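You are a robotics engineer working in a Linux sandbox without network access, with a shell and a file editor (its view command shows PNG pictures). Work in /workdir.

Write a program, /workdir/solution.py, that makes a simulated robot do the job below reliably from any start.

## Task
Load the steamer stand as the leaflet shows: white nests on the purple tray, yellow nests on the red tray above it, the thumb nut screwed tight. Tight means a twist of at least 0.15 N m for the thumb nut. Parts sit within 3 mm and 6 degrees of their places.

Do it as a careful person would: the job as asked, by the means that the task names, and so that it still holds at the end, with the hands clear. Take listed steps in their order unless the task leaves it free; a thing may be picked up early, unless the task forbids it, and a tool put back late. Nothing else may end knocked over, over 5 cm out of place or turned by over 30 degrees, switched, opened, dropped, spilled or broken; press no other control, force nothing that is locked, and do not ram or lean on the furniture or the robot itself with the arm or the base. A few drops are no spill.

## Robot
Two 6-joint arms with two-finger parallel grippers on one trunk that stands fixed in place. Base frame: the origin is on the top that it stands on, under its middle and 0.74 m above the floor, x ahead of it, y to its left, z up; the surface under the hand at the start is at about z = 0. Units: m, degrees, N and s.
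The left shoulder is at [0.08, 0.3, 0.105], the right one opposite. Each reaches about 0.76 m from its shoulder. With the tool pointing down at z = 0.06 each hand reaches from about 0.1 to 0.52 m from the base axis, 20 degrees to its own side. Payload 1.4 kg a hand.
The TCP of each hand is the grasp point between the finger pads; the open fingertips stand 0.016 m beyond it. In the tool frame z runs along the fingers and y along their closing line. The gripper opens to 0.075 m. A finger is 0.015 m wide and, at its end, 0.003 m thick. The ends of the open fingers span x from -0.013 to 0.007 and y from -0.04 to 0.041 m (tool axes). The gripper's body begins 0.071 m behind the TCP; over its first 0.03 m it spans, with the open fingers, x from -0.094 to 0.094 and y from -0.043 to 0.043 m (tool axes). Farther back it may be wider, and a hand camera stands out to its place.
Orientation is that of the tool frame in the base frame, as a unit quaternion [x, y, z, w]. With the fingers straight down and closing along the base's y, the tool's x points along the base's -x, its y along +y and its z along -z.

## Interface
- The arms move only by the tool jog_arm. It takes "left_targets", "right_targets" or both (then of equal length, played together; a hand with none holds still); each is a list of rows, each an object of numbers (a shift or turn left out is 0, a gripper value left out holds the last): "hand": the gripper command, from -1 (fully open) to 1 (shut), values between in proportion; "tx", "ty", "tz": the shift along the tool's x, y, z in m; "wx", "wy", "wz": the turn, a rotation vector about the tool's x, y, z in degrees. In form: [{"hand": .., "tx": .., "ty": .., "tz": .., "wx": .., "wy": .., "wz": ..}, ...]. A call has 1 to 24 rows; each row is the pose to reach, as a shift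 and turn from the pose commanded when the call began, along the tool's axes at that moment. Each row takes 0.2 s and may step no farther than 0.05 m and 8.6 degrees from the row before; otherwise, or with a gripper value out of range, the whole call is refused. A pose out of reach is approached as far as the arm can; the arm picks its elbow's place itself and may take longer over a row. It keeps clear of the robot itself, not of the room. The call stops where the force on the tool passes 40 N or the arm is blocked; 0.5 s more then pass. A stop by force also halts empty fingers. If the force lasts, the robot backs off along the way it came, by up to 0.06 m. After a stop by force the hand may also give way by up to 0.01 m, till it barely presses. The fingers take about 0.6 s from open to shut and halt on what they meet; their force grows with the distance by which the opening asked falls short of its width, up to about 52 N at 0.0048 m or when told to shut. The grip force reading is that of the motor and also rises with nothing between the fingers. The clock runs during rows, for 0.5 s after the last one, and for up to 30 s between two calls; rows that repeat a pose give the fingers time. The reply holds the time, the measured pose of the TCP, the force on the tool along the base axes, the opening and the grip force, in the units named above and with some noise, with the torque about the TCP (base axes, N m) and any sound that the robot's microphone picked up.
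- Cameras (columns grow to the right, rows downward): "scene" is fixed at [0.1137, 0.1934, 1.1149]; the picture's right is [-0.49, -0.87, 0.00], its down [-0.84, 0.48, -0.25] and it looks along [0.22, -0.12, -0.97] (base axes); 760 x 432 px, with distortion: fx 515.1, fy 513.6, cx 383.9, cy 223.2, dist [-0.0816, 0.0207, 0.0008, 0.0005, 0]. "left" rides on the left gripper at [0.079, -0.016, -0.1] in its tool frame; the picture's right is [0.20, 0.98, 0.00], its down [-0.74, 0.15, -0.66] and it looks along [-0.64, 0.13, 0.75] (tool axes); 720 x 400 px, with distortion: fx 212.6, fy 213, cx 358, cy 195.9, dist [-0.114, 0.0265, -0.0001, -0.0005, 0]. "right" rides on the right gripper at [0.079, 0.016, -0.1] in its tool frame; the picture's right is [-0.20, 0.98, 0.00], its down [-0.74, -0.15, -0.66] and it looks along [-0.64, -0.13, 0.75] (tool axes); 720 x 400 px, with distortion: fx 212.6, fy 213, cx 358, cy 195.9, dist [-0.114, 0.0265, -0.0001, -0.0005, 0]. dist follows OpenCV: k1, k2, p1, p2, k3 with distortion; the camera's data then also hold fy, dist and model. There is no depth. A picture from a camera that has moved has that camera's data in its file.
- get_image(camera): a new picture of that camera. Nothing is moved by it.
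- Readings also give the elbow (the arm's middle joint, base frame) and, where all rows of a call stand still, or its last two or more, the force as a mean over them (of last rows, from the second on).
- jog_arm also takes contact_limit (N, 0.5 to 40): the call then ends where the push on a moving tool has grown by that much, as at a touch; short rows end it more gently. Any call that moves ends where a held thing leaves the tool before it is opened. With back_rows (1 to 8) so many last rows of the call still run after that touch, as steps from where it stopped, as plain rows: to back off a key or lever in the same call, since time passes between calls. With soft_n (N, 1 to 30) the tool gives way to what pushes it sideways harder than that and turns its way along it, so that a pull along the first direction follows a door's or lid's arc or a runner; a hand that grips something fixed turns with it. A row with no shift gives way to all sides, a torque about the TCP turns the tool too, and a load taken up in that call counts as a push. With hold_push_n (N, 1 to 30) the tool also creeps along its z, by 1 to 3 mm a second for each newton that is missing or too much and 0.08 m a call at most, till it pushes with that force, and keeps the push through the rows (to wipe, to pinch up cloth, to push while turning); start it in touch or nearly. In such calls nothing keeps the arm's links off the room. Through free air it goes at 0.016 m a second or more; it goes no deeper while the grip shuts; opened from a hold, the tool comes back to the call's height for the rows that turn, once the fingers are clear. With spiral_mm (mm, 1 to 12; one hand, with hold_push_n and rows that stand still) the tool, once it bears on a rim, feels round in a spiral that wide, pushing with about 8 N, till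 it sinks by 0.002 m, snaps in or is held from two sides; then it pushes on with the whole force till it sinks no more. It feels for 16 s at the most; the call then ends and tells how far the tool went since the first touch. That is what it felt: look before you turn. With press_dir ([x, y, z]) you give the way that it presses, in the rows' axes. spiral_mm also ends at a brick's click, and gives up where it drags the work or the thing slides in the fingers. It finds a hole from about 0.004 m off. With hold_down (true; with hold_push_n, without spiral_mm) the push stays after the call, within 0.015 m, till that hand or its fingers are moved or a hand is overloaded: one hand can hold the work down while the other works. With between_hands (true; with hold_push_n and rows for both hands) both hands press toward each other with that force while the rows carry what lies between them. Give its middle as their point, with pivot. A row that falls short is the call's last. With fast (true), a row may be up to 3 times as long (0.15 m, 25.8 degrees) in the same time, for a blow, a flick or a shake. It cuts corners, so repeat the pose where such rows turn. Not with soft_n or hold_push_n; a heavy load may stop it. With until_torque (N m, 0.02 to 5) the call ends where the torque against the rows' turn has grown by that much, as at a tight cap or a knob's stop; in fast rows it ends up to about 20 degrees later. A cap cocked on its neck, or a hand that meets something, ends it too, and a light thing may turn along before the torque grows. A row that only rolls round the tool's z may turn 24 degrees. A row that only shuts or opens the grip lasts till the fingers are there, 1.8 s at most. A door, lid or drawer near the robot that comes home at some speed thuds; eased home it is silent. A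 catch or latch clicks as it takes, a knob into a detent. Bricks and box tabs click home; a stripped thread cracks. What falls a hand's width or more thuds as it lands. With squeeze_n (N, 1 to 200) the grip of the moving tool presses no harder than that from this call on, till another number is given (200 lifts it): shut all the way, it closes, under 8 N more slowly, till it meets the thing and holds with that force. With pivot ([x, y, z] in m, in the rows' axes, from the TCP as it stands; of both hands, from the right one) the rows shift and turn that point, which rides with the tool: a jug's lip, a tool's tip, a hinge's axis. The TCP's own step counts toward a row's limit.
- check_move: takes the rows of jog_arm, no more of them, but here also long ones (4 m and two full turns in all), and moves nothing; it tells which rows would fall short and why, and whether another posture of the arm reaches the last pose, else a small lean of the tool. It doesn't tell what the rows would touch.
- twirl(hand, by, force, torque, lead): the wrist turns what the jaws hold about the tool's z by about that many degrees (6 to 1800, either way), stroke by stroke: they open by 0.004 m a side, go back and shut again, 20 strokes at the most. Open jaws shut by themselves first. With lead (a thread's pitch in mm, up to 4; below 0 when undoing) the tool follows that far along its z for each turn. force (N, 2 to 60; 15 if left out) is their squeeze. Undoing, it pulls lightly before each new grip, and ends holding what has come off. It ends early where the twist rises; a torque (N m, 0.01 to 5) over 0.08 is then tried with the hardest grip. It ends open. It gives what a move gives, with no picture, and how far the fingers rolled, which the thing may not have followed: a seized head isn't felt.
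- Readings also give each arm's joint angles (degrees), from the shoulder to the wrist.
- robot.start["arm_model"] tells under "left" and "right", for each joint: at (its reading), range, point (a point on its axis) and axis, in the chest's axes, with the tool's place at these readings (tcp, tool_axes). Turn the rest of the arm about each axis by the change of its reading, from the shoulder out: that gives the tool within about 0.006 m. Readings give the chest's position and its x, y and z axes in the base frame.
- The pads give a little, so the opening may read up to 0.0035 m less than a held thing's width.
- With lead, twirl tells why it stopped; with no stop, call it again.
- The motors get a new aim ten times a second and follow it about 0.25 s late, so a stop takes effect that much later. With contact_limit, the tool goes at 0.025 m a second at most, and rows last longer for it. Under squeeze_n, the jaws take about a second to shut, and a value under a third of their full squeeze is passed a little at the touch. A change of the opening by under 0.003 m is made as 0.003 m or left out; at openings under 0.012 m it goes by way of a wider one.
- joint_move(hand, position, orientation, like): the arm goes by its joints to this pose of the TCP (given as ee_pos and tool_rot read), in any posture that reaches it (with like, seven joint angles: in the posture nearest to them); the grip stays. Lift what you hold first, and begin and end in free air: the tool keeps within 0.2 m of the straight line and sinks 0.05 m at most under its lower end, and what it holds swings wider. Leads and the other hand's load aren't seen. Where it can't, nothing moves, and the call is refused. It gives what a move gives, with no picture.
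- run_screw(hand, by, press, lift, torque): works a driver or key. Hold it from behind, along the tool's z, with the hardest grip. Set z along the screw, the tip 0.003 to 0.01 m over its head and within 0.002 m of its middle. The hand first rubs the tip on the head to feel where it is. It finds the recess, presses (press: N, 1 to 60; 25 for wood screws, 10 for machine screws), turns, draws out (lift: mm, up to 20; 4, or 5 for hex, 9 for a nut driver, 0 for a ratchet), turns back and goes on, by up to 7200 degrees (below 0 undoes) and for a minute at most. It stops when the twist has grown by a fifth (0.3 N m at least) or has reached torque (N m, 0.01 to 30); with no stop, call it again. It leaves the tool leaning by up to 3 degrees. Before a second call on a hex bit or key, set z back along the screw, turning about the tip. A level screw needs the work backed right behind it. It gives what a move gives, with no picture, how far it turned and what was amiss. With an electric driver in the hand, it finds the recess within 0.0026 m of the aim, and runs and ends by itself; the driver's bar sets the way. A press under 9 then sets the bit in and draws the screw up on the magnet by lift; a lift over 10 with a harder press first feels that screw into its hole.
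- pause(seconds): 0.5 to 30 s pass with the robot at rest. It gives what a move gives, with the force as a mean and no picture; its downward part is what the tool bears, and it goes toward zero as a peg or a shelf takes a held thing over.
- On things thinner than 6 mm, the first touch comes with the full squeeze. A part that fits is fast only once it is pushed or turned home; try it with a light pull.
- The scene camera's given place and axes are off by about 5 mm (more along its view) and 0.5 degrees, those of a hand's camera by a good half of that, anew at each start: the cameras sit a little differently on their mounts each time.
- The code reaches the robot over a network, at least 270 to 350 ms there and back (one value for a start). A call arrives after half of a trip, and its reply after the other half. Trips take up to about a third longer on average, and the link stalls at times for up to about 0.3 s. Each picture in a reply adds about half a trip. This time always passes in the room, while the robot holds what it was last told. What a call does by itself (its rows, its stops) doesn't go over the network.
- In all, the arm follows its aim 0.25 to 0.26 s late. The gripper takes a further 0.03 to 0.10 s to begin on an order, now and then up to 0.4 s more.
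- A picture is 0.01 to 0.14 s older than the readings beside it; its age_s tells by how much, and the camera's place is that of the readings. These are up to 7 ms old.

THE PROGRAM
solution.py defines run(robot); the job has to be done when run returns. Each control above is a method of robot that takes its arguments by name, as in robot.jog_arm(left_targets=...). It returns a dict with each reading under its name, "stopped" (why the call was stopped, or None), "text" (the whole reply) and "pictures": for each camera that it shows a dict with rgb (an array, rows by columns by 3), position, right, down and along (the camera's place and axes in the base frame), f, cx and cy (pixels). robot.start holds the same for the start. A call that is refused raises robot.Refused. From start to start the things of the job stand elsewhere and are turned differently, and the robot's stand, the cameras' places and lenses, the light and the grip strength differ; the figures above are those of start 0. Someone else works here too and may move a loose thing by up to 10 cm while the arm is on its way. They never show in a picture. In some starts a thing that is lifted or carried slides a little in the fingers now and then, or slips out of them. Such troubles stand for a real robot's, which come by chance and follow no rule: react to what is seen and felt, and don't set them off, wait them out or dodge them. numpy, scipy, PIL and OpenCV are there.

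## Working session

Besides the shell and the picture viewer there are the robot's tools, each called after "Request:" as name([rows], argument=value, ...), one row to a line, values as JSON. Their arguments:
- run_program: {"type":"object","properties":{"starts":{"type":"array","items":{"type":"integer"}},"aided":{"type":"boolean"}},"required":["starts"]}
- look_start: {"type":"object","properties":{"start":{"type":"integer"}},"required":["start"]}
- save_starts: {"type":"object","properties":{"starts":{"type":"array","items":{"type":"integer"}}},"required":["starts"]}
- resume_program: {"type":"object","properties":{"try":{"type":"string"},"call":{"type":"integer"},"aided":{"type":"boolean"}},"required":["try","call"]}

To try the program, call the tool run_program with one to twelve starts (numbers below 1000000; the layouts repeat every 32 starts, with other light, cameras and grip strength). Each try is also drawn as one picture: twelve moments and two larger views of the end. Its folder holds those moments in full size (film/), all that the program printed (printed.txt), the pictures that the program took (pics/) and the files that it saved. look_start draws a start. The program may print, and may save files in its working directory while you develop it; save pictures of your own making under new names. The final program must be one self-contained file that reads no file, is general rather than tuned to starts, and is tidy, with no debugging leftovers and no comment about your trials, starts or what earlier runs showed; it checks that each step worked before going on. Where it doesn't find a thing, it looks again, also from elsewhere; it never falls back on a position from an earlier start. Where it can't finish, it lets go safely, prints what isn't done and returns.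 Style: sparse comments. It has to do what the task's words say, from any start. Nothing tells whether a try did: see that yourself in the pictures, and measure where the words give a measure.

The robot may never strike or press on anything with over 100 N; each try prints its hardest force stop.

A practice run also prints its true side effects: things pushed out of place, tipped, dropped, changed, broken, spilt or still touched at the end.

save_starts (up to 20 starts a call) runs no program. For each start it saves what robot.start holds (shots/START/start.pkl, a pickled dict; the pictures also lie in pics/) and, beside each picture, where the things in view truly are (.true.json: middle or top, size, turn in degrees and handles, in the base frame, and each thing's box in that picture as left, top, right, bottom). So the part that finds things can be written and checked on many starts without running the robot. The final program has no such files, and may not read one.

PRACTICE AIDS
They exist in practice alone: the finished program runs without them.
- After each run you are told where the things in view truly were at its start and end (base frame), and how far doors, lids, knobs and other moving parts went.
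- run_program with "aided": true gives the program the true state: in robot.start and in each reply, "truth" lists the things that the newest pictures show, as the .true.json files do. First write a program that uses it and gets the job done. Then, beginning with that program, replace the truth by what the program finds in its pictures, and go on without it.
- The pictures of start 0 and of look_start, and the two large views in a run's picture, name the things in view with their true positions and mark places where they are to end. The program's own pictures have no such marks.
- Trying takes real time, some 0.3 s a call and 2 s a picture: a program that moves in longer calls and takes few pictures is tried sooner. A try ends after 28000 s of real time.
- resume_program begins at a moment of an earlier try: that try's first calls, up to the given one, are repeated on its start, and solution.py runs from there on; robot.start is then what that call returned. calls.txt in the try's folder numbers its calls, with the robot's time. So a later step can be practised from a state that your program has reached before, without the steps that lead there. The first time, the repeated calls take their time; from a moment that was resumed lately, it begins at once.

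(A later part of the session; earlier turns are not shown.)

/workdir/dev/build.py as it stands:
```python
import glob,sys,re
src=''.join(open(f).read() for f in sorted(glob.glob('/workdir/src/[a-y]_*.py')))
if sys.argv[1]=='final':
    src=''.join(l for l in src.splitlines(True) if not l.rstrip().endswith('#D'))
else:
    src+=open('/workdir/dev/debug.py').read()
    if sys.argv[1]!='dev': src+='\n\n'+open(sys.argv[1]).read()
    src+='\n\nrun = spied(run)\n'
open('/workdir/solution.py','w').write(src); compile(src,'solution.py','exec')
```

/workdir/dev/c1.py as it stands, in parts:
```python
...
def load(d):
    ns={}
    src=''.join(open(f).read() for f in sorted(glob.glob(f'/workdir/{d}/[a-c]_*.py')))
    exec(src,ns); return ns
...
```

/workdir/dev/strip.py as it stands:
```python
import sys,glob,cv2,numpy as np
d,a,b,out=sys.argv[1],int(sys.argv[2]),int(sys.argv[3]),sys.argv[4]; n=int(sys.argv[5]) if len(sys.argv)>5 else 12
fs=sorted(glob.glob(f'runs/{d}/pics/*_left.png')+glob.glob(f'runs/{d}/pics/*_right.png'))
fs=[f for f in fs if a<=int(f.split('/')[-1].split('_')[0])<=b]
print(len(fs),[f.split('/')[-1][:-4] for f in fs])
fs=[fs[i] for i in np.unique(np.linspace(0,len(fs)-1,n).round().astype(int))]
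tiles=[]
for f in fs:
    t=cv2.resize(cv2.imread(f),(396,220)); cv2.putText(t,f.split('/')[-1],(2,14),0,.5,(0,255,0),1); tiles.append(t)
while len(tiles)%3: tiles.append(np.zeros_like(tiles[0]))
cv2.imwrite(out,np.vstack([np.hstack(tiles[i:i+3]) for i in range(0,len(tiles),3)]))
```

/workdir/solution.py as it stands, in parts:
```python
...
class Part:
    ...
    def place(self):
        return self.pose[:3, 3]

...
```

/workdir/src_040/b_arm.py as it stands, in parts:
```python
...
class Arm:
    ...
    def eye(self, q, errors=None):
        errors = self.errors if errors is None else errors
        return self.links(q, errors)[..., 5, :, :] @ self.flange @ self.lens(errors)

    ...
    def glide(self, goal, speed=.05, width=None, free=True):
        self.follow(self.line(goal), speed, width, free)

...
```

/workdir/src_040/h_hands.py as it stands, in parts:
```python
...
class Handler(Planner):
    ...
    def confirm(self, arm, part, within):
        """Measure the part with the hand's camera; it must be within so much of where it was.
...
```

View /workdir/dev/m5.png

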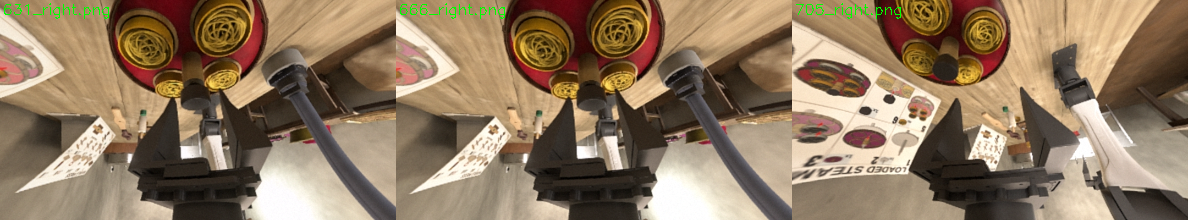

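View /workdir/dev/m6.png

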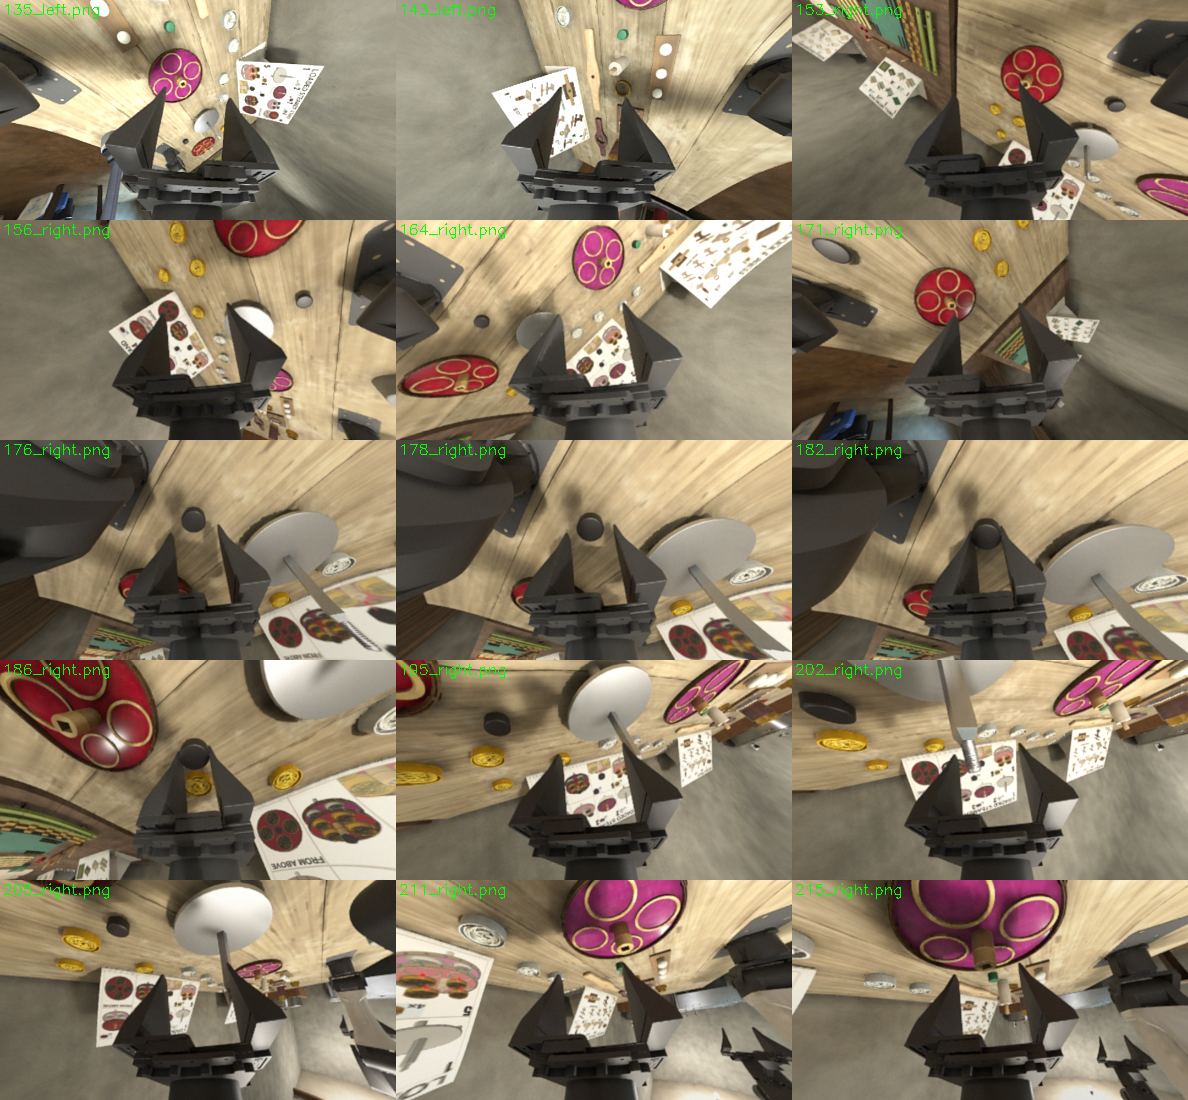

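```bash
cd /workdir && python - <<'E'
import json,cv2,numpy as np
tiles=[]
for n in (186,192,195,199,202,205):
    f=f'runs/041_start476/pics/{n}_right.png'; j=json.load(open(f[:-3]+'json')); im=cv2.imread(f)
    R=np.array([j['right'],j['down'],j['along']]); p=np.array(j['position'])
    K=np.array([[j['f'],0,j['cx']],[0,j['fy'],j['cy']],[0,0,1]])
    print(n,p,np.round(j['along'],2))
    for (x,y),col in (((.335,-.247),(0,0,255)),((.244,-.289),(0,255,0))):
        a=np.linspace(0,6.28,60); P=np.vstack([np.c_[x+.075*np.cos(a),y+.075*np.sin(a),np.full(60,.03)],np.c_[np.full(20,x),np.full(20,y),np.linspace(.03,.148,20)]])
        c=(P-p)@R.T; c=c[(c[:,2]>.02)&(np.hypot(c[:,0],c[:,1])<2.1*c[:,2])]
        if len(c):
            for u in cv2.projectPoints(c,np.zeros(3),np.zeros(3),K,np.array(j['dist'],float))[0][:,0]: cv2.circle(im,tuple(int(v) for v in u),2,col,-1)
    t=cv2.resize(im,(396,220)); cv2.putText(t,str(n),(2,14),0,.5,(0,255,0),1); tiles.append(t)
cv2.imwrite('dev/m5.png',np.vstack([np.hstack(tiles[i:i+3]) for i in (0,3)]))
import glob
for f in sorted(glob.glob('runs/041_start498/pics/*_right.json')):
    n=int(f.split('/')[-1][:3]); j=json.load(open(f))
    if n>400 and n<620: print(n,np.round(j['position'],3),np.round(j['along'],2))
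E
grep -n "def pick" -A48 src/h_hands.py | head -90
```

```text
186 [ 0.2939 -0.3819  0.17  ] [ 0.45 -0.42 -0.79]
192 [ 0.2946 -0.384   0.1706] [ 0.43 -0.4  -0.81]
195 [ 0.1959 -0.3713  0.171 ] [ 0.9   0.29 -0.33]
199 [ 0.2573 -0.4111  0.1494] [ 0.67  0.73 -0.16]
202 [ 0.183  -0.2955  0.157 ] [ 0.96  0.25 -0.15]
205 [ 0.1436 -0.4396  0.1594] [ 0.77  0.6  -0.22]
436 [ 0.297 -0.252  0.167] [ 0.89  0.01 -0.46]
439 [ 0.309 -0.215  0.121] [ 0.87  0.15 -0.46]
441 [ 0.308 -0.216  0.099] [ 0.87  0.15 -0.46]
443 [ 0.308 -0.214  0.081] [ 0.87  0.15 -0.47]
445 [ 0.308 -0.214  0.081] [ 0.87  0.14 -0.47]
447 [ 0.307 -0.215  0.114] [ 0.87  0.14 -0.47]
449 [ 0.303 -0.048  0.202] [ 0.73  0.5  -0.46]
451 [0.277 0.002 0.2  ] [ 0.66  0.6  -0.45]
453 [0.276 0.002 0.174] [ 0.67  0.61 -0.43]
463 [0.28  0.003 0.204] [ 0.66  0.61 -0.43]
503 [ 0.542 -0.23   0.1  ] [ 0.97  0.24 -0.05]
505 [ 0.551 -0.178  0.067] [ 0.94  0.35 -0.02]
507 [ 0.55  -0.179  0.04 ] [ 0.94  0.34 -0.04]
509 [ 0.548 -0.177  0.02 ] [ 0.94  0.35 -0.04]
511 [ 0.548 -0.178  0.055] [ 0.94  0.35 -0.05]
514 [ 0.548 -0.178  0.058] [ 0.94  0.35 -0.05]
516 [ 0.549 -0.176  0.043] [ 0.94  0.35 -0.04]
518 [ 0.548 -0.178  0.021] [ 0.94  0.35 -0.04]
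520 [ 0.548 -0.178  0.059] [ 0.94  0.35 -0.05]
522 [ 0.553 -0.176  0.068] [ 0.94  0.35 -0.02]
524 [ 0.551 -0.176  0.048] [ 0.94  0.34 -0.03]
526 [ 0.55  -0.176  0.022] [ 0.94  0.35 -0.05]
528 [ 0.549 -0.176  0.058] [ 0.94  0.35 -0.05]
530 [ 0.548 -0.176  0.061] [ 0.94  0.35 -0.04]
532 [ 0.549 -0.177  0.042] [ 0.94  0.35 -0.04]
534 [ 0.55  -0.178  0.023] [ 0.94  0.35 -0.04]
563 [ 0.035 -0.514  0.351] [ 0.72 -0.22 -0.66]
566 [ 0.2   -0.475  0.346] [ 0.65  0.38 -0.66]
569 [ 0.282 -0.292  0.347] [ 0.06  0.76 -0.64]
574 [ 0.124 -0.083  0.359] [ 0.69 -0.12 -0.71]
577 [ 0.264 -0.187  0.358] [ 0.4  -0.59 -0.7 ]
580 [ 0.283 -0.357  0.357] [-0.13 -0.71 -0.7 ]
583 [ 0.524 -0.196  0.101] [ 1.   0.  -0.1]
585 [ 0.542 -0.154  0.064] [ 0.98  0.18 -0.05]
587 [ 0.544 -0.156  0.04 ] [ 0.98  0.18 -0.05]
589 [ 0.544 -0.155  0.021] [ 0.98  0.18 -0.05]
595 [ 0.544 -0.155  0.022] [ 0.98  0.18 -0.05]
597 [ 0.543 -0.156  0.056] [ 0.98  0.18 -0.06]
600 [ 0.224 -0.11   0.064] [ 0.76  0.65 -0.05]
605 [ 0.224 -0.108  0.07 ] [ 0.76  0.64 -0.06]
115:    def pick(self, arm, part, grip):
116-        try:
117-            self.approach(arm, part, raised(grip, HOVER), GRIPS[part.kind][3])
118-        except Unseen:
119-            self.dismiss(part)
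120-            raise
121-        self.grasp(arm, part, grip)
122-        if not part.is_tray and part.lean % 180 == 0:
123-            part.pose = part.pose @ upright(np.zeros(3), heading_of(arm.tool()) - yaw_of(part.pose))
124-        if part.lean:
125-            part.pose, part.lean = part.pose @ lying(part.kind, part.lean), 0
126-        held = inverse(arm.tool()) @ part.pose
127-        held[1, 3] -= apply(held, GRIPS[part.kind][0] * UP)[1]
128-        arm.load, arm.hold = part, inverse(arm.lens()) @ held
129-        part.mark, part.stray, part.last_seen = None, False, -np.inf
130-        if not part.is_tray:
131-            # The fingers have shifted the part a little, and only now is its height known.
132-            self.accept_hold(arm, self.hold_fit(arm, self.look(arm), PLAY * [4, 1, 1, .5, .5, 1] * LEVEL))
133-        arm.glide(raised(arm.tool(), HOVER - .005))
134-        self.check_hold(arm, self.look(arm))
135-
136-    def best_turn(self, arm, seat):
137-        """The turn on its seat at which the held part is best set down."""
138-        part = arm.load
139-        turns = upright(np.zeros(3), TURNS[::9] if part.is_tray and seat.base else np.arange(0, 360, 5) * DEG)
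140-        costs = self.place_costs(arm, part.kind, seat, turns @ inverse(part.held))
141-        if not np.isfinite(costs.min()):
142-            raise Trouble(f'the {NAMES[part.kind]} cannot be set down from this grip')
143-        return turns[costs.argmin()]
144-
145-    def let_go(self, arm, rise):
146-        part = arm.load
147-        self.update()
148-        arm.grip(GRIPS[part.kind][1] + .009)
149-        arm.load, part.held = None, None
150-        arm.glide(raised(arm.tool(), rise))
151-
152-    def lower(self, arm, seat):
153-        """Lower the held part with the shoulder alone, until it rests. Gives how far over its seat that is."""
154-        part = arm.load
155-        for _ in range(3):
156-            arm.glide_shoulder(arm.lowered(arm.q, part.held[:3, 3], seat.height - .0015)[1])
157-            self.update()
158-            if part.place[2] < seat.height + .0012:
159-                break
160-        note('lowered', (part.place - seat.pose[:3, 3]) * 1000, arm.reply[arm.name + '_ft_force'])  #D
161-        return part.place[2] - seat.height
162-
163-    def start_on_stud(self, arm, goal):
```

View /workdir/dev/m5.png

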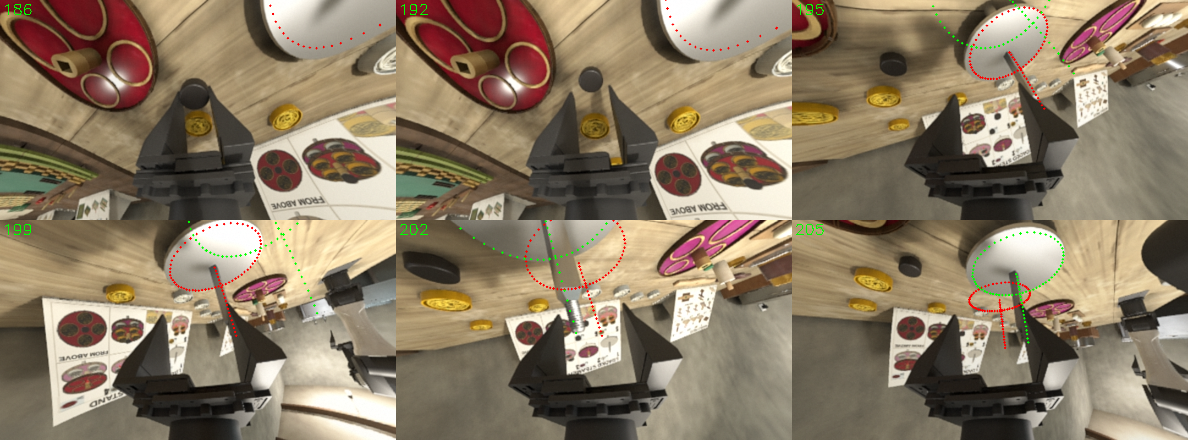

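```bash
cd /workdir && python dev/strip.py 041_start498 503 597 dev/m6.png 15 >/dev/null; python - <<'E'
import cv2,numpy as np
t=[]
for n in (505,507,509,511,518,526,534,587,589):
    im=cv2.imread(f'/workdir/runs/041_start498/pics/{n}_right.png')[30:250,170:566].copy(); cv2.putText(im,str(n),(2,14),0,.5,(0,255,0),1); t.append(im)
cv2.imwrite('/workdir/dev/m6.png',np.vstack([np.hstack(t[i:i+3]) for i in (0,3,6)]))
E
sed -n 1,114p src/h_hands.py
```

```text
# ---------------------------------------------------------------- picking and placing

SEARCH = .0013 * np.sqrt(np.arange(8))[:, None] * polar(2.4 * np.arange(8))
# How far a small part and a tray are expected to shift and turn in the fingers; LEVEL keeps the height.
PLAY = np.array([.0001, .003, .002, .2 * DEG, .2 * DEG, .001])
TRAY_PLAY = np.array([.003, .003, .003, 4 * DEG, 4 * DEG, .1])
LEVEL = np.array([1, 1, .025, 1, 1, 1])
HUB_OPENING = .048


def middle_of_play(turn_to, yaw):
    """A tray has about 5 degrees of play either way on the square post. `turn_to` gives the yaw that it reaches."""
    for _ in range(3):
        before, yaw = yaw, np.mean([turn_to(yaw + way) for way in (7 * DEG, -7 * DEG)])
        if abs(yaw - before) < .8 * DEG:
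            break
    return yaw


class Handler(Planner):
    """Picking up, carrying and setting down."""

    def lose(self, part):
        """Forget where a part is: it may have fallen anywhere."""
        self.parts.remove(part)
        self.stack[:] = [other for other in self.stack if other is not part]
        self.fallen.add(part.kind)

    def confirm(self, arm, part, within):
        """Measure the part with the hand's camera; it must be within so much of where it was.

        It may be hidden from this view if one of the last few showed it.
        """
        view = self.look(arm)
        off = self.measure(view, part)
        if off is None and self.looks > part.last_seen + 3:
            raise Unseen(f'the {NAMES[part.kind]} is not to be seen')
        if off is not None and off > within:
            raise Moved(f'the {NAMES[part.kind]} has moved')
        return view

    def posture(self, arm, goal):
        q, reached = arm.solve(goal, margin=DEG)
        if not reached:
            raise OutOfReach(f'the {arm.name} arm cannot reach there')
        return q

    def approach(self, arm, part, offset, width=None):
        """Bring the tool to `offset` from the part, with a look at it before the last stretch."""
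        self.park(self.other(arm))
        self.travel(arm, self.posture(arm, part.pose @ offset), width, short=.07)
        view = self.look(arm)
        if self.in_sight(view, part, .35) and (self.measure(view, part) or 0) > .02:
            raise Moved(f'the {NAMES[part.kind]} has moved')
        self.travel(arm, self.posture(arm, part.pose @ offset), width)
        return self.confirm(arm, part, .02)

    def hold_fit(self, arm, view, spread, swivels=(0,), slides=(0,)):
        """The best fit of the held part from guesses that have swivelled (degrees) and slid down."""
        part, tool = arm.load, view.pose @ inverse(arm.lens())
        guesses = [raised(tool @ motion(PAD, [0, swivel * DEG, 0]) @ motion(-PAD) @ part.held, -slide)
                   for swivel in swivels for slide in slides]
        fits = [view.fit(part.kind, guess, spread, (5, 3, 2, 2), self.covers(part)) for guess in guesses]
        return max(fits, key=lambda fit: fit.found - 3 * min(fits.index(fit), 2))

    def accept_hold(self, arm, fit):
        part = arm.load
        change = twist(inverse(arm.hold) @ fit.pose)  #D
        note('hold', part.kind, [fit.found], fit.sought, change[:3] * 1000, change[3:] / DEG)  #D
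        if fit.good(.57 if part.kind == 'nut' else .5, 20):
            arm.hold = fit.pose
            self.update()
            note('   held', against_truth(self, part), 'lean %.1f' % (lean_of(part.pose) / DEG), 'pad', apply(inverse(part.held), PAD) * 1000)  #D
        return arm.hold is fit.pose

    def find_hold(self, arm, view):
        """Measure how the part lies in the hand, where it may slide down or swivel. Gives whether it is there."""
        part = arm.load
        spread = TRAY_PLAY if part.is_tray else PLAY
        fit = self.hold_fit(arm, view, spread, slides=(0, .004, .008))
        if part.radius == NEST_R and (inverse(arm.hold) @ fit.pose)[2, 3] > .001:
            # Seen from above, a nest's height is doubtful, and it cannot have slid upward.
            fit = self.hold_fit(arm, view, PLAY * LEVEL)
        if not fit.good(.65):
            swivels = [angle for angle in range(-40, 41, 8 if part.is_tray else 4) if abs(angle) > 4]
            swivelled = self.hold_fit(arm, view, spread, swivels, (0, .006))
            if swivelled.good(.62) and swivelled.found > fit.found + .25 * swivelled.sought:
                fit = swivelled
        if self.accept_hold(arm, fit):
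            return True
        return fit.sought < 30 if part.is_tray else abs(arm.width - 2 * part.radius) < .0035

    def check_hold(self, arm, view):
        if not self.find_hold(arm, view):
            raise Trouble(f'the {NAMES[arm.load.kind]} is not seen in the hand')

    def grasp(self, arm, part, grip):
        """From above the part, go down and shut the fingers on it."""
        _, width, squeeze, _ = GRIPS[part.kind]
        arm.glide(raised(part.pose @ grip, .018))
        self.confirm(arm, part, .006)
        arm.glide(part.pose @ grip)
        self.confirm(arm, part, .004)
        arm.settle(part.pose @ grip, PAD, (.0015, .0012, 2 * DEG), tries=4)
        for _ in range(3):
            arm.grip(0, squeeze)
            if arm.width < width + .002:
                break
        note('gripped', part.kind, 'width %.1f' % (arm.width * 1000), arm.reply[arm.name + '_grip_force'])  #D
        if abs(arm.width - width) > .005:
            raise Trouble(f'the fingers missed the {NAMES[part.kind]}')
```

View /workdir/dev/m6.png

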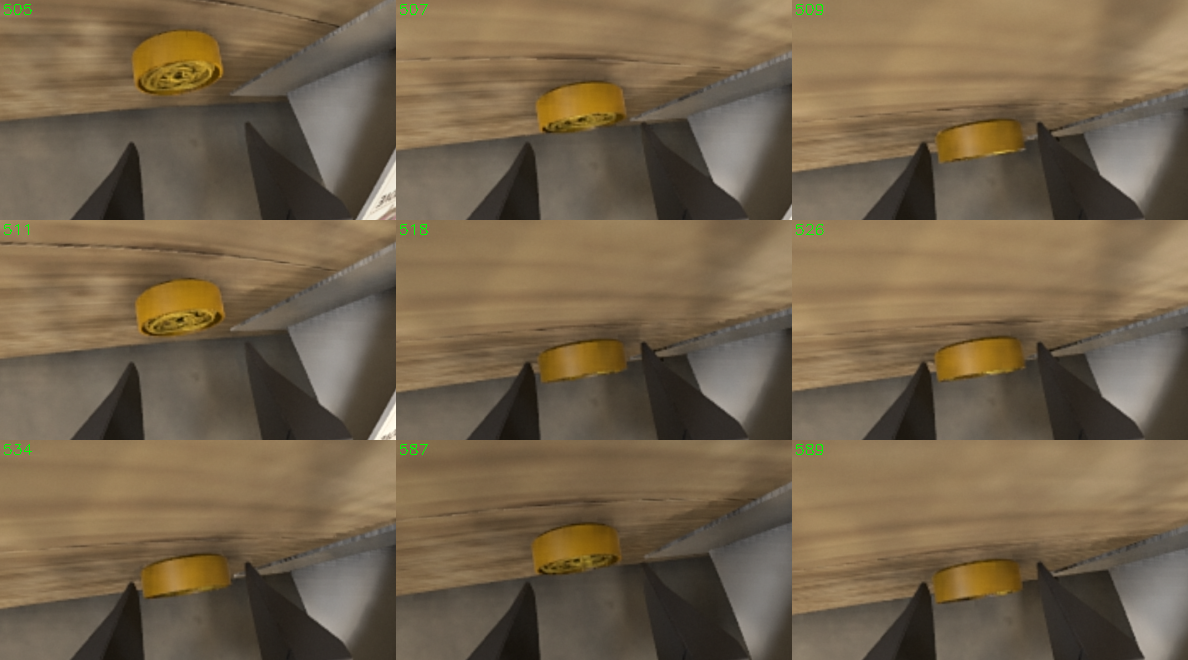

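```bash
cd /workdir && grep -n "def measure" -B2 -A48 src/f_eyes.py; grep -n "def all_pick_costs" -B28 -A14 src/g_plan.py; grep -n "def rate" -A26 src/*.py | cut -d- -f3- | head -40
```

```text
120-                yield guess
121-
122:    def measure(self, view, part, reach=.14):
123-        """Find the part in the view, near where it was. Gives how far off it was, or None."""
124-        level = part.seat.height if part.seat else part.place[2] * part.stray
125-        fit = self.match(view, part, part.pose, (4, 3, 2, 2)) if part.seat or part.mark or part.stray else None
126-        for guess in [] if fit else self.guesses(view, part, reach, level):
127-            fit = self.match(view, part, guess, (6, 4, 3, 2, 2))
128-            if fit:
129-                break
130-        if fit is None:
131-            return None
132-        seen, part.last_seen = view.pose @ fit.pose, self.looks
133-        off = norm((seen - part.pose)[:2, 3])
134-        if part.stray:
135-            part.pose, part.stray = seen, seen[2, 3] > .003 or lean_of(seen) > (3 if part.is_tray else 8) * DEG
136-            level = 0.
137-        if not part.stray:
138-            slack = part.mark and .003 + 3 * norm(self.survey.doubt(view, seen, part.mark)[:2])
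139-            if part.mark is None or norm((seen - part.mark.pose)[:2, 3]) > slack * max(1, norm(fit.pose[:3, 3]) / .25):
140-                part.mark = Mark(seen, level)
141-            self.survey.add(view, part.mark, fit)
142-        self.update()
143-        note('measured', view.arm.name, part.kind, 'off %.1f' % (off * 1000), 'from %.2f' % norm(fit.pose[:3, 3]), 'mark', part.mark and self.survey.marks.index(part.mark), against_truth(self, part))  #D
144-        return off
145-
146-    def missing(self, kinds=WANTED):
147-        return [kind for kind in kinds if len(self.all_of(kind)) < WANTED[kind]]
148-
149-    def is_free(self, part):
150-        """Whether a part can lie there: within reach, and clear of the others unless one has fallen."""
151-        others = [other for other in self.parts if other.kind == part.kind or not part.place[2]
152-                  and (other.seat or not {part.kind, other.kind} & self.fallen)]
153-        apart = all(norm((part.place - other.place)[:2]) > other.radius + part.radius - .012 for other in others)
154-        reach = min(norm(part.place - arm.base) for arm in self.arms.values())
155-        return apart and .06 < reach < .7 and part.place[0] > .03 and self.room.leaflet_gap(part.place) > 0
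156-
157-    def dismiss(self, part):
158-        self.parts.remove(part)
159-        self.false_alarms.append((part.kind, part.place))
160-
161-    def worth(self, kind, score, place):
162-        """A find counts for less where a closer look has failed, and far from the stand, where other work lies."""
163-        failed = sum(kind == k and norm(place - p) < .03 for k, p in self.false_alarms)
164-        far = max([norm(place - stand.place) - (.3 if kind == 'nut' else .45) for stand in self.all_of('stand')] + [0])
165-        return score - .2 * failed - min(.4, 1.5 * far)
166-
167-    def scan(self, views, kinds=WANTED, former=()):
168-        """Add the likeliest finds in these views for the missing parts, which may still be at their former places."""
169-        for kind in self.missing(kinds):
170-            covers = [cylinder for part in self.parts for cylinder in part.cylinders()]
--
180-                    self.parts.append(part)
181-
182:    def measure_large(self, views):
183-        """Measure the stand and the trays in all views, the nearest first. Gives those that none showed."""
184-        large = [part for part in self.parts if part.kind in LARGE and not part.stray
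185-                 and not any(tray.is_tray and tray.seat.base is part for tray in self.stack)]
186-        sights = sorted(itertools.product(views, large), key=lambda sight: (
187-            not sight[1].is_tray, norm(sight[1].place - sight[0].pose[:3, 3])))
188-        seen = []
189-        for view, part in sights:
190-            if self.in_sight(view, part, .55) and self.measure(view, part) is not None:
191-                seen.append(part)
192-                for each in views:
193-                    each.pose = each.arm.eye(each.q)
194-        return [part for part in large if part not in seen]
195-
196-    def take_stock(self):
197-        """Find everything anew that is not on the stand."""
198-        views = self.look_round()
199-        former = [part for part in self.parts if not (part.seat or part.stray or part.lean or part.kind in LARGE)]
200-        self.parts[:] = [part for part in self.parts if part not in former]
201-        self.scan(views, LARGE)
202-        gone = [part for part in self.measure_large(views) if not part.seat]
203-        if gone:
204-            self.parts[:] = [part for part in self.parts if part not in gone]
205-            self.scan(views, LARGE, gone)
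206-        self.room.chart(views)
207-        self.scan(views, WANTED, former)
208-        self.room.chart(views)
209-        sides = [part.place[1] + way * part.radius for part in self.parts for way in (-1, 1)] + self.span
210-        self.span = [min(sides), max(sides)]
211-
212-    def search(self, kinds):
213-        """Look for what is missing of these kinds, from high up and then from closer by."""
214-        if self.missing(kinds):
215-            self.take_stock()
216-        for arm in self.arms.values():
217-            for bearing, reach in itertools.product((-45, 0, 45, -85), (.42, .2)):
218-                if not self.missing(kinds):
219-                    return
220-                self.park(self.other(arm))
221-                q = self.viewpoints(arm, arm.base + reach * polar(arm.side * bearing * DEG), .25, .35)
222-                if len(q):
223-                    self.scan([self.look_from(arm, q[np.abs(q - arm.q).max(1).argmin()])], kinds)
224-        if self.missing(kinds):
225-            self.false_alarms.clear()
226-            raise Trouble(f'the {NAMES[self.missing(kinds)[0]]} is not to be found')
227-
228-    def travel(self, arm, goal, width=None, short=0.):
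229-        """Go to a posture by a clear way, or stop `short` of it."""
230-        if arm.adrift:
100-        gap -= part.radius
101-        cost = np.where(gap > .008, norm(spots - between) + 5 * (.04 - gap).clip(0), np.inf)
102-        seats = []
103-        while len(seats) < 12 and np.isfinite(cost.min()):
104-            seats.append(Seat(None, upright(spots[cost.argmin()])))
105-            cost[norm(spots - spots[cost.argmin()]) < .05] = np.inf
106-        return seats
107-
108-    def stopover(self, part, picks, near, onward, enough):
109-        """The best place on the table for a part to wait: its whole cost, the seat, and the cost of each grip."""
110-        best = np.inf, None, None
111-        for seat in self.table_seats(part, near):
112-            there = picks + [self.seat_costs(arm, part.kind, seat) for arm in self.arms.values()]
113-            cost = there.min() + onward(seat.pose)
114-            if cost < best[0]:
115-                best = cost, seat, there
116-            if best[0] < enough:
117-                break
118-        return best
119-
120-    def move(self, part, seat, costs):
121-        if not np.isfinite(costs.min()):
122-            self.dismiss(part)
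123-            raise Trouble(f'no way to bring the {NAMES[part.kind]} to its place')
124-        k, tilt, turn = np.unravel_index(costs.argmin(), costs.shape)
125-        note('chosen', part.kind, list(self.arms)[k], 'tilt %.0f' % (TILTS[tilt] / DEG), 'cost %.1f' % costs.min(), part.place, '->', seat.pose[:3, 3])  #D
126-        return list(self.arms.values())[k], part, grip_pose(part.kind, TURNS[turn], TILTS[tilt]), seat
127-
128:    def all_pick_costs(self, part, pose):
129-        return np.array([self.pick_costs(arm, part, pose) for arm in self.arms.values()])
130-
131-    def front_of(self, costs):
132-        """The spot before the arm that has the lowest of these costs."""
133-        return list(self.arms.values())[costs.min((1, 2)).argmin()].base + [.26, 0, 0]
134-
135-    def plan(self, kind):
136-        """The next move as (arm, part, grip, seat). Its seat is on the table if the part must change hands or grip."""
137-        parts, seats = self.loose(kind), self.seats_for(kind)
138-        picks = np.array([self.all_pick_costs(part, part.pose) for part in parts])
139-        places = np.array([[self.seat_costs(arm, kind, seat) for arm in self.arms.values()] for seat in seats])
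140-        direct = picks[:, None] + places
141-        relayed = picks.min((1, 2, 3))[:, None] + places.min((1, 2, 3)) + 6
142-        costs = np.minimum(direct.min((2, 3, 4)), relayed)
src/g_plan.py:38:    def rate(self, arm, T, lift, width, without):
        """Cost of each tool pose and of the way down to it from `lift` above."""
        cost = np.full(T.shape[:-2], np.inf)
        out = T[..., :3, 3] - arm.base
        roll = wrap(heading_of(T) - bearing_of(out))
        use = (np.abs(roll) < 125 * DEG) & (norm(out) < .7)
        if not use.any():
            return cost
        low, reached = arm.solve(T[use])
        high, also = arm.solve(raised(T[use], lift), low)
        use[use] = reached = reached & also
        if not use.any():
            return cost
        Q = np.linspace(low[reached], high[reached], 3)
        gap = self.room.clearance(arm, Q, width, without=without, table=.015, alone=True).min(0)
        tight = np.where(gap > .002, ((.02 - gap).clip(0) / .008) ** 2, np.inf)
        cramped = (1 - np.minimum(Q - arm.low, arm.high - Q).min((0, 2)) / (12 * DEG)).clip(0) ** 2
        stretched = ((50 * DEG - Q[..., 2].min(0)).clip(0) / (12 * DEG)) ** 2
        fingers = T[use][:, :3, 2]
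        slanted = 5 * (1 + fingers[:, 2]) + 6 * (-.18 - (fingers * polar(heading_of(T[use]))).sum(1)).clip(0)
        blind = 3 * self.blind(arm, T[use], without)
        tried = sum(1.5 * np.exp(-(norm(Q[0] - q) / (20 * DEG)) ** 2) for who, q in self.mishaps if who is arm)
        cost[use] = tight + 2 * cramped + stretched + slanted + blind + tried + (roll[use] / (110 * DEG)) ** 2
        return cost

    def blind(self, arm, T, without):
        """At which tool poses something stands between the camera and the fingers."""
```

```bash
cd /workdir && python dev/build.py dev && echo built
```

```text
built
```

Request:
run_program(starts=[498], aided=true)

```text
start 498: the program ran to its end; ended at 1834 s after 820 calls; force stops 0; side effects: none; picture: runs/042_start498/film.png
truly, at the start (base frame, m): steamer stand middle [0.363, 0.148, 0.074], turned -94.0 degrees; purple lined steaming tray middle [0.303, 0.384, 0.025], turned 67.0 degrees; white noodle nest middle [0.503, 0.208, 0.009], turned 78.0 degrees; white noodle nest middle [0.482, 0.29, 0.009], turned 101.0 degrees; white noodle nest middle [0.495, 0.425, 0.009], turned 123.0 degrees; white noodle nest middle [0.565, 0.579, 0.009], turned -15.0 degrees; red lined steaming tray middle [0.226, -0.118, 0.025], turned -74.0 degrees; yellow noodle nest middle [0.502, 0.049, 0.009], turned 67.0 degrees; yellow noodle nest middle [0.419, -0.196, 0.009], turned 19.0 degrees; yellow noodle nest middle [0.443, -0.096, 0.009], turned -156.0 degrees; yellow noodle nest middle [0.671, -0.13, 0.009], turned 122.0 degrees; thumb nut middle [0.216, 0.148, 0.012], turned 24.0 degrees; steamer leaflet middle [0.663, 0.176, 0.133], turned -92.0 degrees; plunger cap middle [0.375, 0.61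, 0.011], turned 90.0 degrees; stiff dough ball middle [0.265, 0.645, 0.023], turned 90.0 degrees; plunger peg middle [0.375, 0.685, 0.053], turned 90.0 degrees
truly, at the end (base frame, m): steamer stand middle [0.363, 0.148, 0.074], turned -94.0 degrees; purple lined steaming tray middle [0.363, 0.147, 0.057], turned -4.0 degrees; white noodle nest middle [0.36, 0.089, 0.047], turned 5.0 degrees; white noodle nest middle [0.368, 0.205, 0.047], turned 48.0 degrees; white noodle nest middle [0.421, 0.142, 0.047], turned 24.0 degrees; white noodle nest middle [0.307, 0.151, 0.047], turned -52.0 degrees; red lined steaming tray middle [0.363, 0.147, 0.107], turned -4.0 degrees; yellow noodle nest middle [0.366, 0.205, 0.097], turned 114.0 degrees; yellow noodle nest middle [0.36, 0.09, 0.097], turned 57.0 degrees; yellow noodle nest middle [0.307, 0.151, 0.097], turned -134.0 degrees; yellow noodle nest middle [0.422, 0.143, 0.097], turned 178.0 degrees; thumb nut middle [0.363, 0.148, 0.144], turned -27.0 degrees; stiff dough ball middle [0.265, 0.645, 0.023], turned 90.0 degrees; stiff dough ball middle [0.265, 0.705, 0.023], turned 90.0 degrees; stiff dough ball middle [0.265, 0.765, 0.023], turned 90.0 degrees; plunger peg middle [0.375, 0.685, 0.053], turned 90.0 degrees
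something has moved while the arms were calibrated
The stand is loaded and the thumb nut is tight.
```

```bash
cd /workdir && cp dev/solution_040.py solution.py && grep -n "chosen yellow" runs/042_start498/notes.txt | cut -c1-200; n=$(grep -n "chosen yellow" runs/042_start498/notes.txt | grep "0.67\|0.66" | head -1 | cut -d: -f1); sed -n "$n,+32p" runs/042_start498/notes.txt | grep -v "travel\|park" | cut -c1-190; grep -n "misses" runs/042_start498/notes.txt | cut -c1-400
```

```text
387: 714.9 #314 chosen yellow left tilt 30 cost 1.7 [0.5  0.06 0.  ] -> [0.38 0.31 0.  ]
694:1144.7 #529 chosen yellow left tilt -5 cost 1.2 [0.37 0.31 0.  ] -> [0.36 0.21 0.09]
729:1193.8 #553 chosen yellow right tilt 25 cost 1.2 [ 0.43 -0.19  0.  ] -> [0.36 0.1  0.09]
766:1240.9 #577 chosen yellow left tilt 30 cost 1.4 [ 0.45 -0.09  0.  ] -> [0.3  0.16 0.09]
804:1295.8 #603 chosen yellow right tilt 50 cost 3.6 [ 0.67 -0.12  0.  ] -> [ 0.32 -0.01  0.  ]
817:1327.4 #615 chosen yellow right tilt 50 cost 3.7 [ 0.68 -0.12 -0.  ] -> [ 0.32 -0.01  0.  ]
845:1363.3 #637 chosen yellow left tilt 10 cost 0.2 [ 0.32 -0.02 -0.  ] -> [0.42 0.15 0.09]
1295.8 #603 chosen yellow right tilt 50 cost 3.6 [ 0.67 -0.12  0.  ] -> [ 0.32 -0.01  0.  ]
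1316.0 #608 match right yellow 89 90 [-2.16 -2.54  1.92] [-0.53  0.87 -0.  ] True
1316.0 #608 measured right yellow off 1.9 from 0.20 mark 22 TRUE [0.671, -0.13, 0.009] err [ 4.08 13.42  0.18] yaw 122/-0 tilt 0
1318.9 #610 match right yellow 89 90 [-1.19 -1.38  0.35] [-0.44  0.43  0.  ] True
1318.9 #610 measured right yellow off 1.8 from 0.15 mark 22 TRUE [0.671, -0.13, 0.009] err [ 3.09 12.14  0.28] yaw 122/-0 tilt 0
1321.6 #612 match right yellow 88 90 [ 0.62  0.3  -0.51] [-0.06 -0.21  0.  ] True
1321.6 #612 measured right yellow off 0.7 from 0.14 mark 22 TRUE [0.671, -0.13, 0.009] err [ 3.51 12.42  0.2 ] yaw 122/0 tilt 0
1324.1 #614 match right yellow 86 90 [ 4.59  2.51 -0.83] [ 1.22 -0.81  0.  ] True
1324.1 #614 measured right yellow off 5.2 from 0.15 mark 23 TRUE [0.671, -0.13, 0.009] err [ 8.49 14.15 -0.25] yaw 122/0 tilt 0
1327.4 #615 plan yellow [[18.4]] [[8.0]] 0 0
1327.4 #615 chosen yellow right tilt 50 cost 3.7 [ 0.68 -0.12 -0.  ] -> [ 0.32 -0.01  0.  ]
1327.4 #616 match right yellow 90 90 [-5.11 -2.84  0.89] [-0.38  0.28 -0.  ] True
1327.4 #616 measured right yellow off 5.8 from 0.15 mark 23 TRUE [0.671, -0.13, 0.009] err [ 4.54 12.73 -0.01] yaw 122/0 tilt 0
1331.2 #618 match right yellow 88 90 [-1.16 -0.16  0.53] [-0.4   0.33 -0.  ] True
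1331.2 #618 measured right yellow off 1.2 from 0.15 mark 23 TRUE [0.671, -0.13, 0.009] err [ 4.1  12.75  0.09] yaw 122/0 tilt 0
1333.8 #620 match right yellow 81 90 [-0.17 -0.33  0.16] [-0.18 -0.19 -0.  ] True
1333.8 #620 measured right yellow off 0.4 from 0.14 mark 23 TRUE [0.671, -0.13, 0.009] err [ 4.04 12.67  0.1 ] yaw 122/0 tilt 0
1336.3 #622 match right yellow 85 90 [ 1.46 -0.01 -0.88] [ 0.41 -0.51  0.  ] True
1336.3 #622 measured right yellow off 1.5 from 0.14 mark 23 TRUE [0.671, -0.13, 0.009] err [ 4.43 12.69 -0.02] yaw 122/0 tilt 0
1336.3 #622    settle [-1.75  0.7  -6.62  0.01  0.33  0.02]
1338.7 #623    settle [ 0.08  0.1  -1.58  0.   -0.11 -0.13]
1340.6 #624    settle [ 0.08 -0.1  -1.49  0.   -0.11 -0.13]
1342.3 #625    settle [ 1.39  0.34 -0.29  0.13 -0.4  -0.11]
1346.3 #627 gripped yellow width 55.1 6.4
1346.3 #628 hold yellow [73] 75 [0.67 1.52 0.05] [ 0.02 -0.07  0.  ]
1346.3 #628    held TRUE [0.67, -0.128, 0.009] err [ 5.31 12.62 -0.01] yaw 122/31 tilt 0 lean 0.1 pad [-2.07 -1.52 16.52]
1349.1 #630 hold yellow [69] 76 [0.01 0.2  0.09] [ 0.1  -0.27  0.  ]
1349.1 #630    held TRUE [0.671, -0.128, 0.038] err [ 4.53 14.45  0.54] yaw 122/31 tilt 0 lean 0.2 pad [-2.01 -1.69 16.45]
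165: 317.2 #139 misses 4 [0.8 0.3 0.5 0.2 1.6 0.7 0.5 1.8 0.3 0.2 2.1 0.4 0.4 0.2 0.1 0.2 0.2 0.4 0.2 0.4 0.4 0.6 0.3 2.5 0.2 0.7 0.1 0.6 0.4 1.3 1.7 0.5 1.1 0.6]
384: 714.9 #314 misses 3 [0.4 0.3 0.2 0.3 0.7 1.2 0.3 1.3 0.9 0.  0.2 0.  0.  0.7 0.6 0.2 0.1 0.  0.5 0.3 0.3 0.3 0.1 0.9 0.5 0.3 0.1 0.8 1.1 0.4 1.6 1.2]
```

```bash
cd /workdir && python - <<'E'
p='src/h_hands.py'; s=open(p).read()
a="""        arm.glide(part.pose @ grip)
        self.confirm(arm, part, .004)
"""
b="""        arm.glide(part.pose @ grip)
        # Seen edge-on, a part does not show how far away it is.
        if arm.eye(arm.q)[2, 3] > part.place[2] + .027:
            self.confirm(arm, part, .004)
"""
assert s.count(a)==1
open(p,'w').write(s.replace(a,b))
E
grep -n "def eye" -A4 src/b_arm.py; python dev/build.py final && diff dev/solution_040.py solution.py; grep -n "#D\|note(\|DEV\|checkpoint\|traceback\|truth" solution.py; awk 'length>120' solution.py | wc -l; cp solution.py dev/solution_043.py
```

```text
79:    def eye(self, q, errors=None):
80-        errors = self.errors if errors is None else errors
81-        return self.links(q, errors)[..., 5, :, :] @ self.flange @ self.lens(errors)
82-
83-    def lens(self, errors=None):
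1739c1739,1741
<         self.confirm(arm, part, .004)
---
>         # Seen edge-on, a part does not show how far away it is.
>         if arm.eye(arm.q)[2, 3] > part.place[2] + .027:
>             self.confirm(arm, part, .004)
0
```

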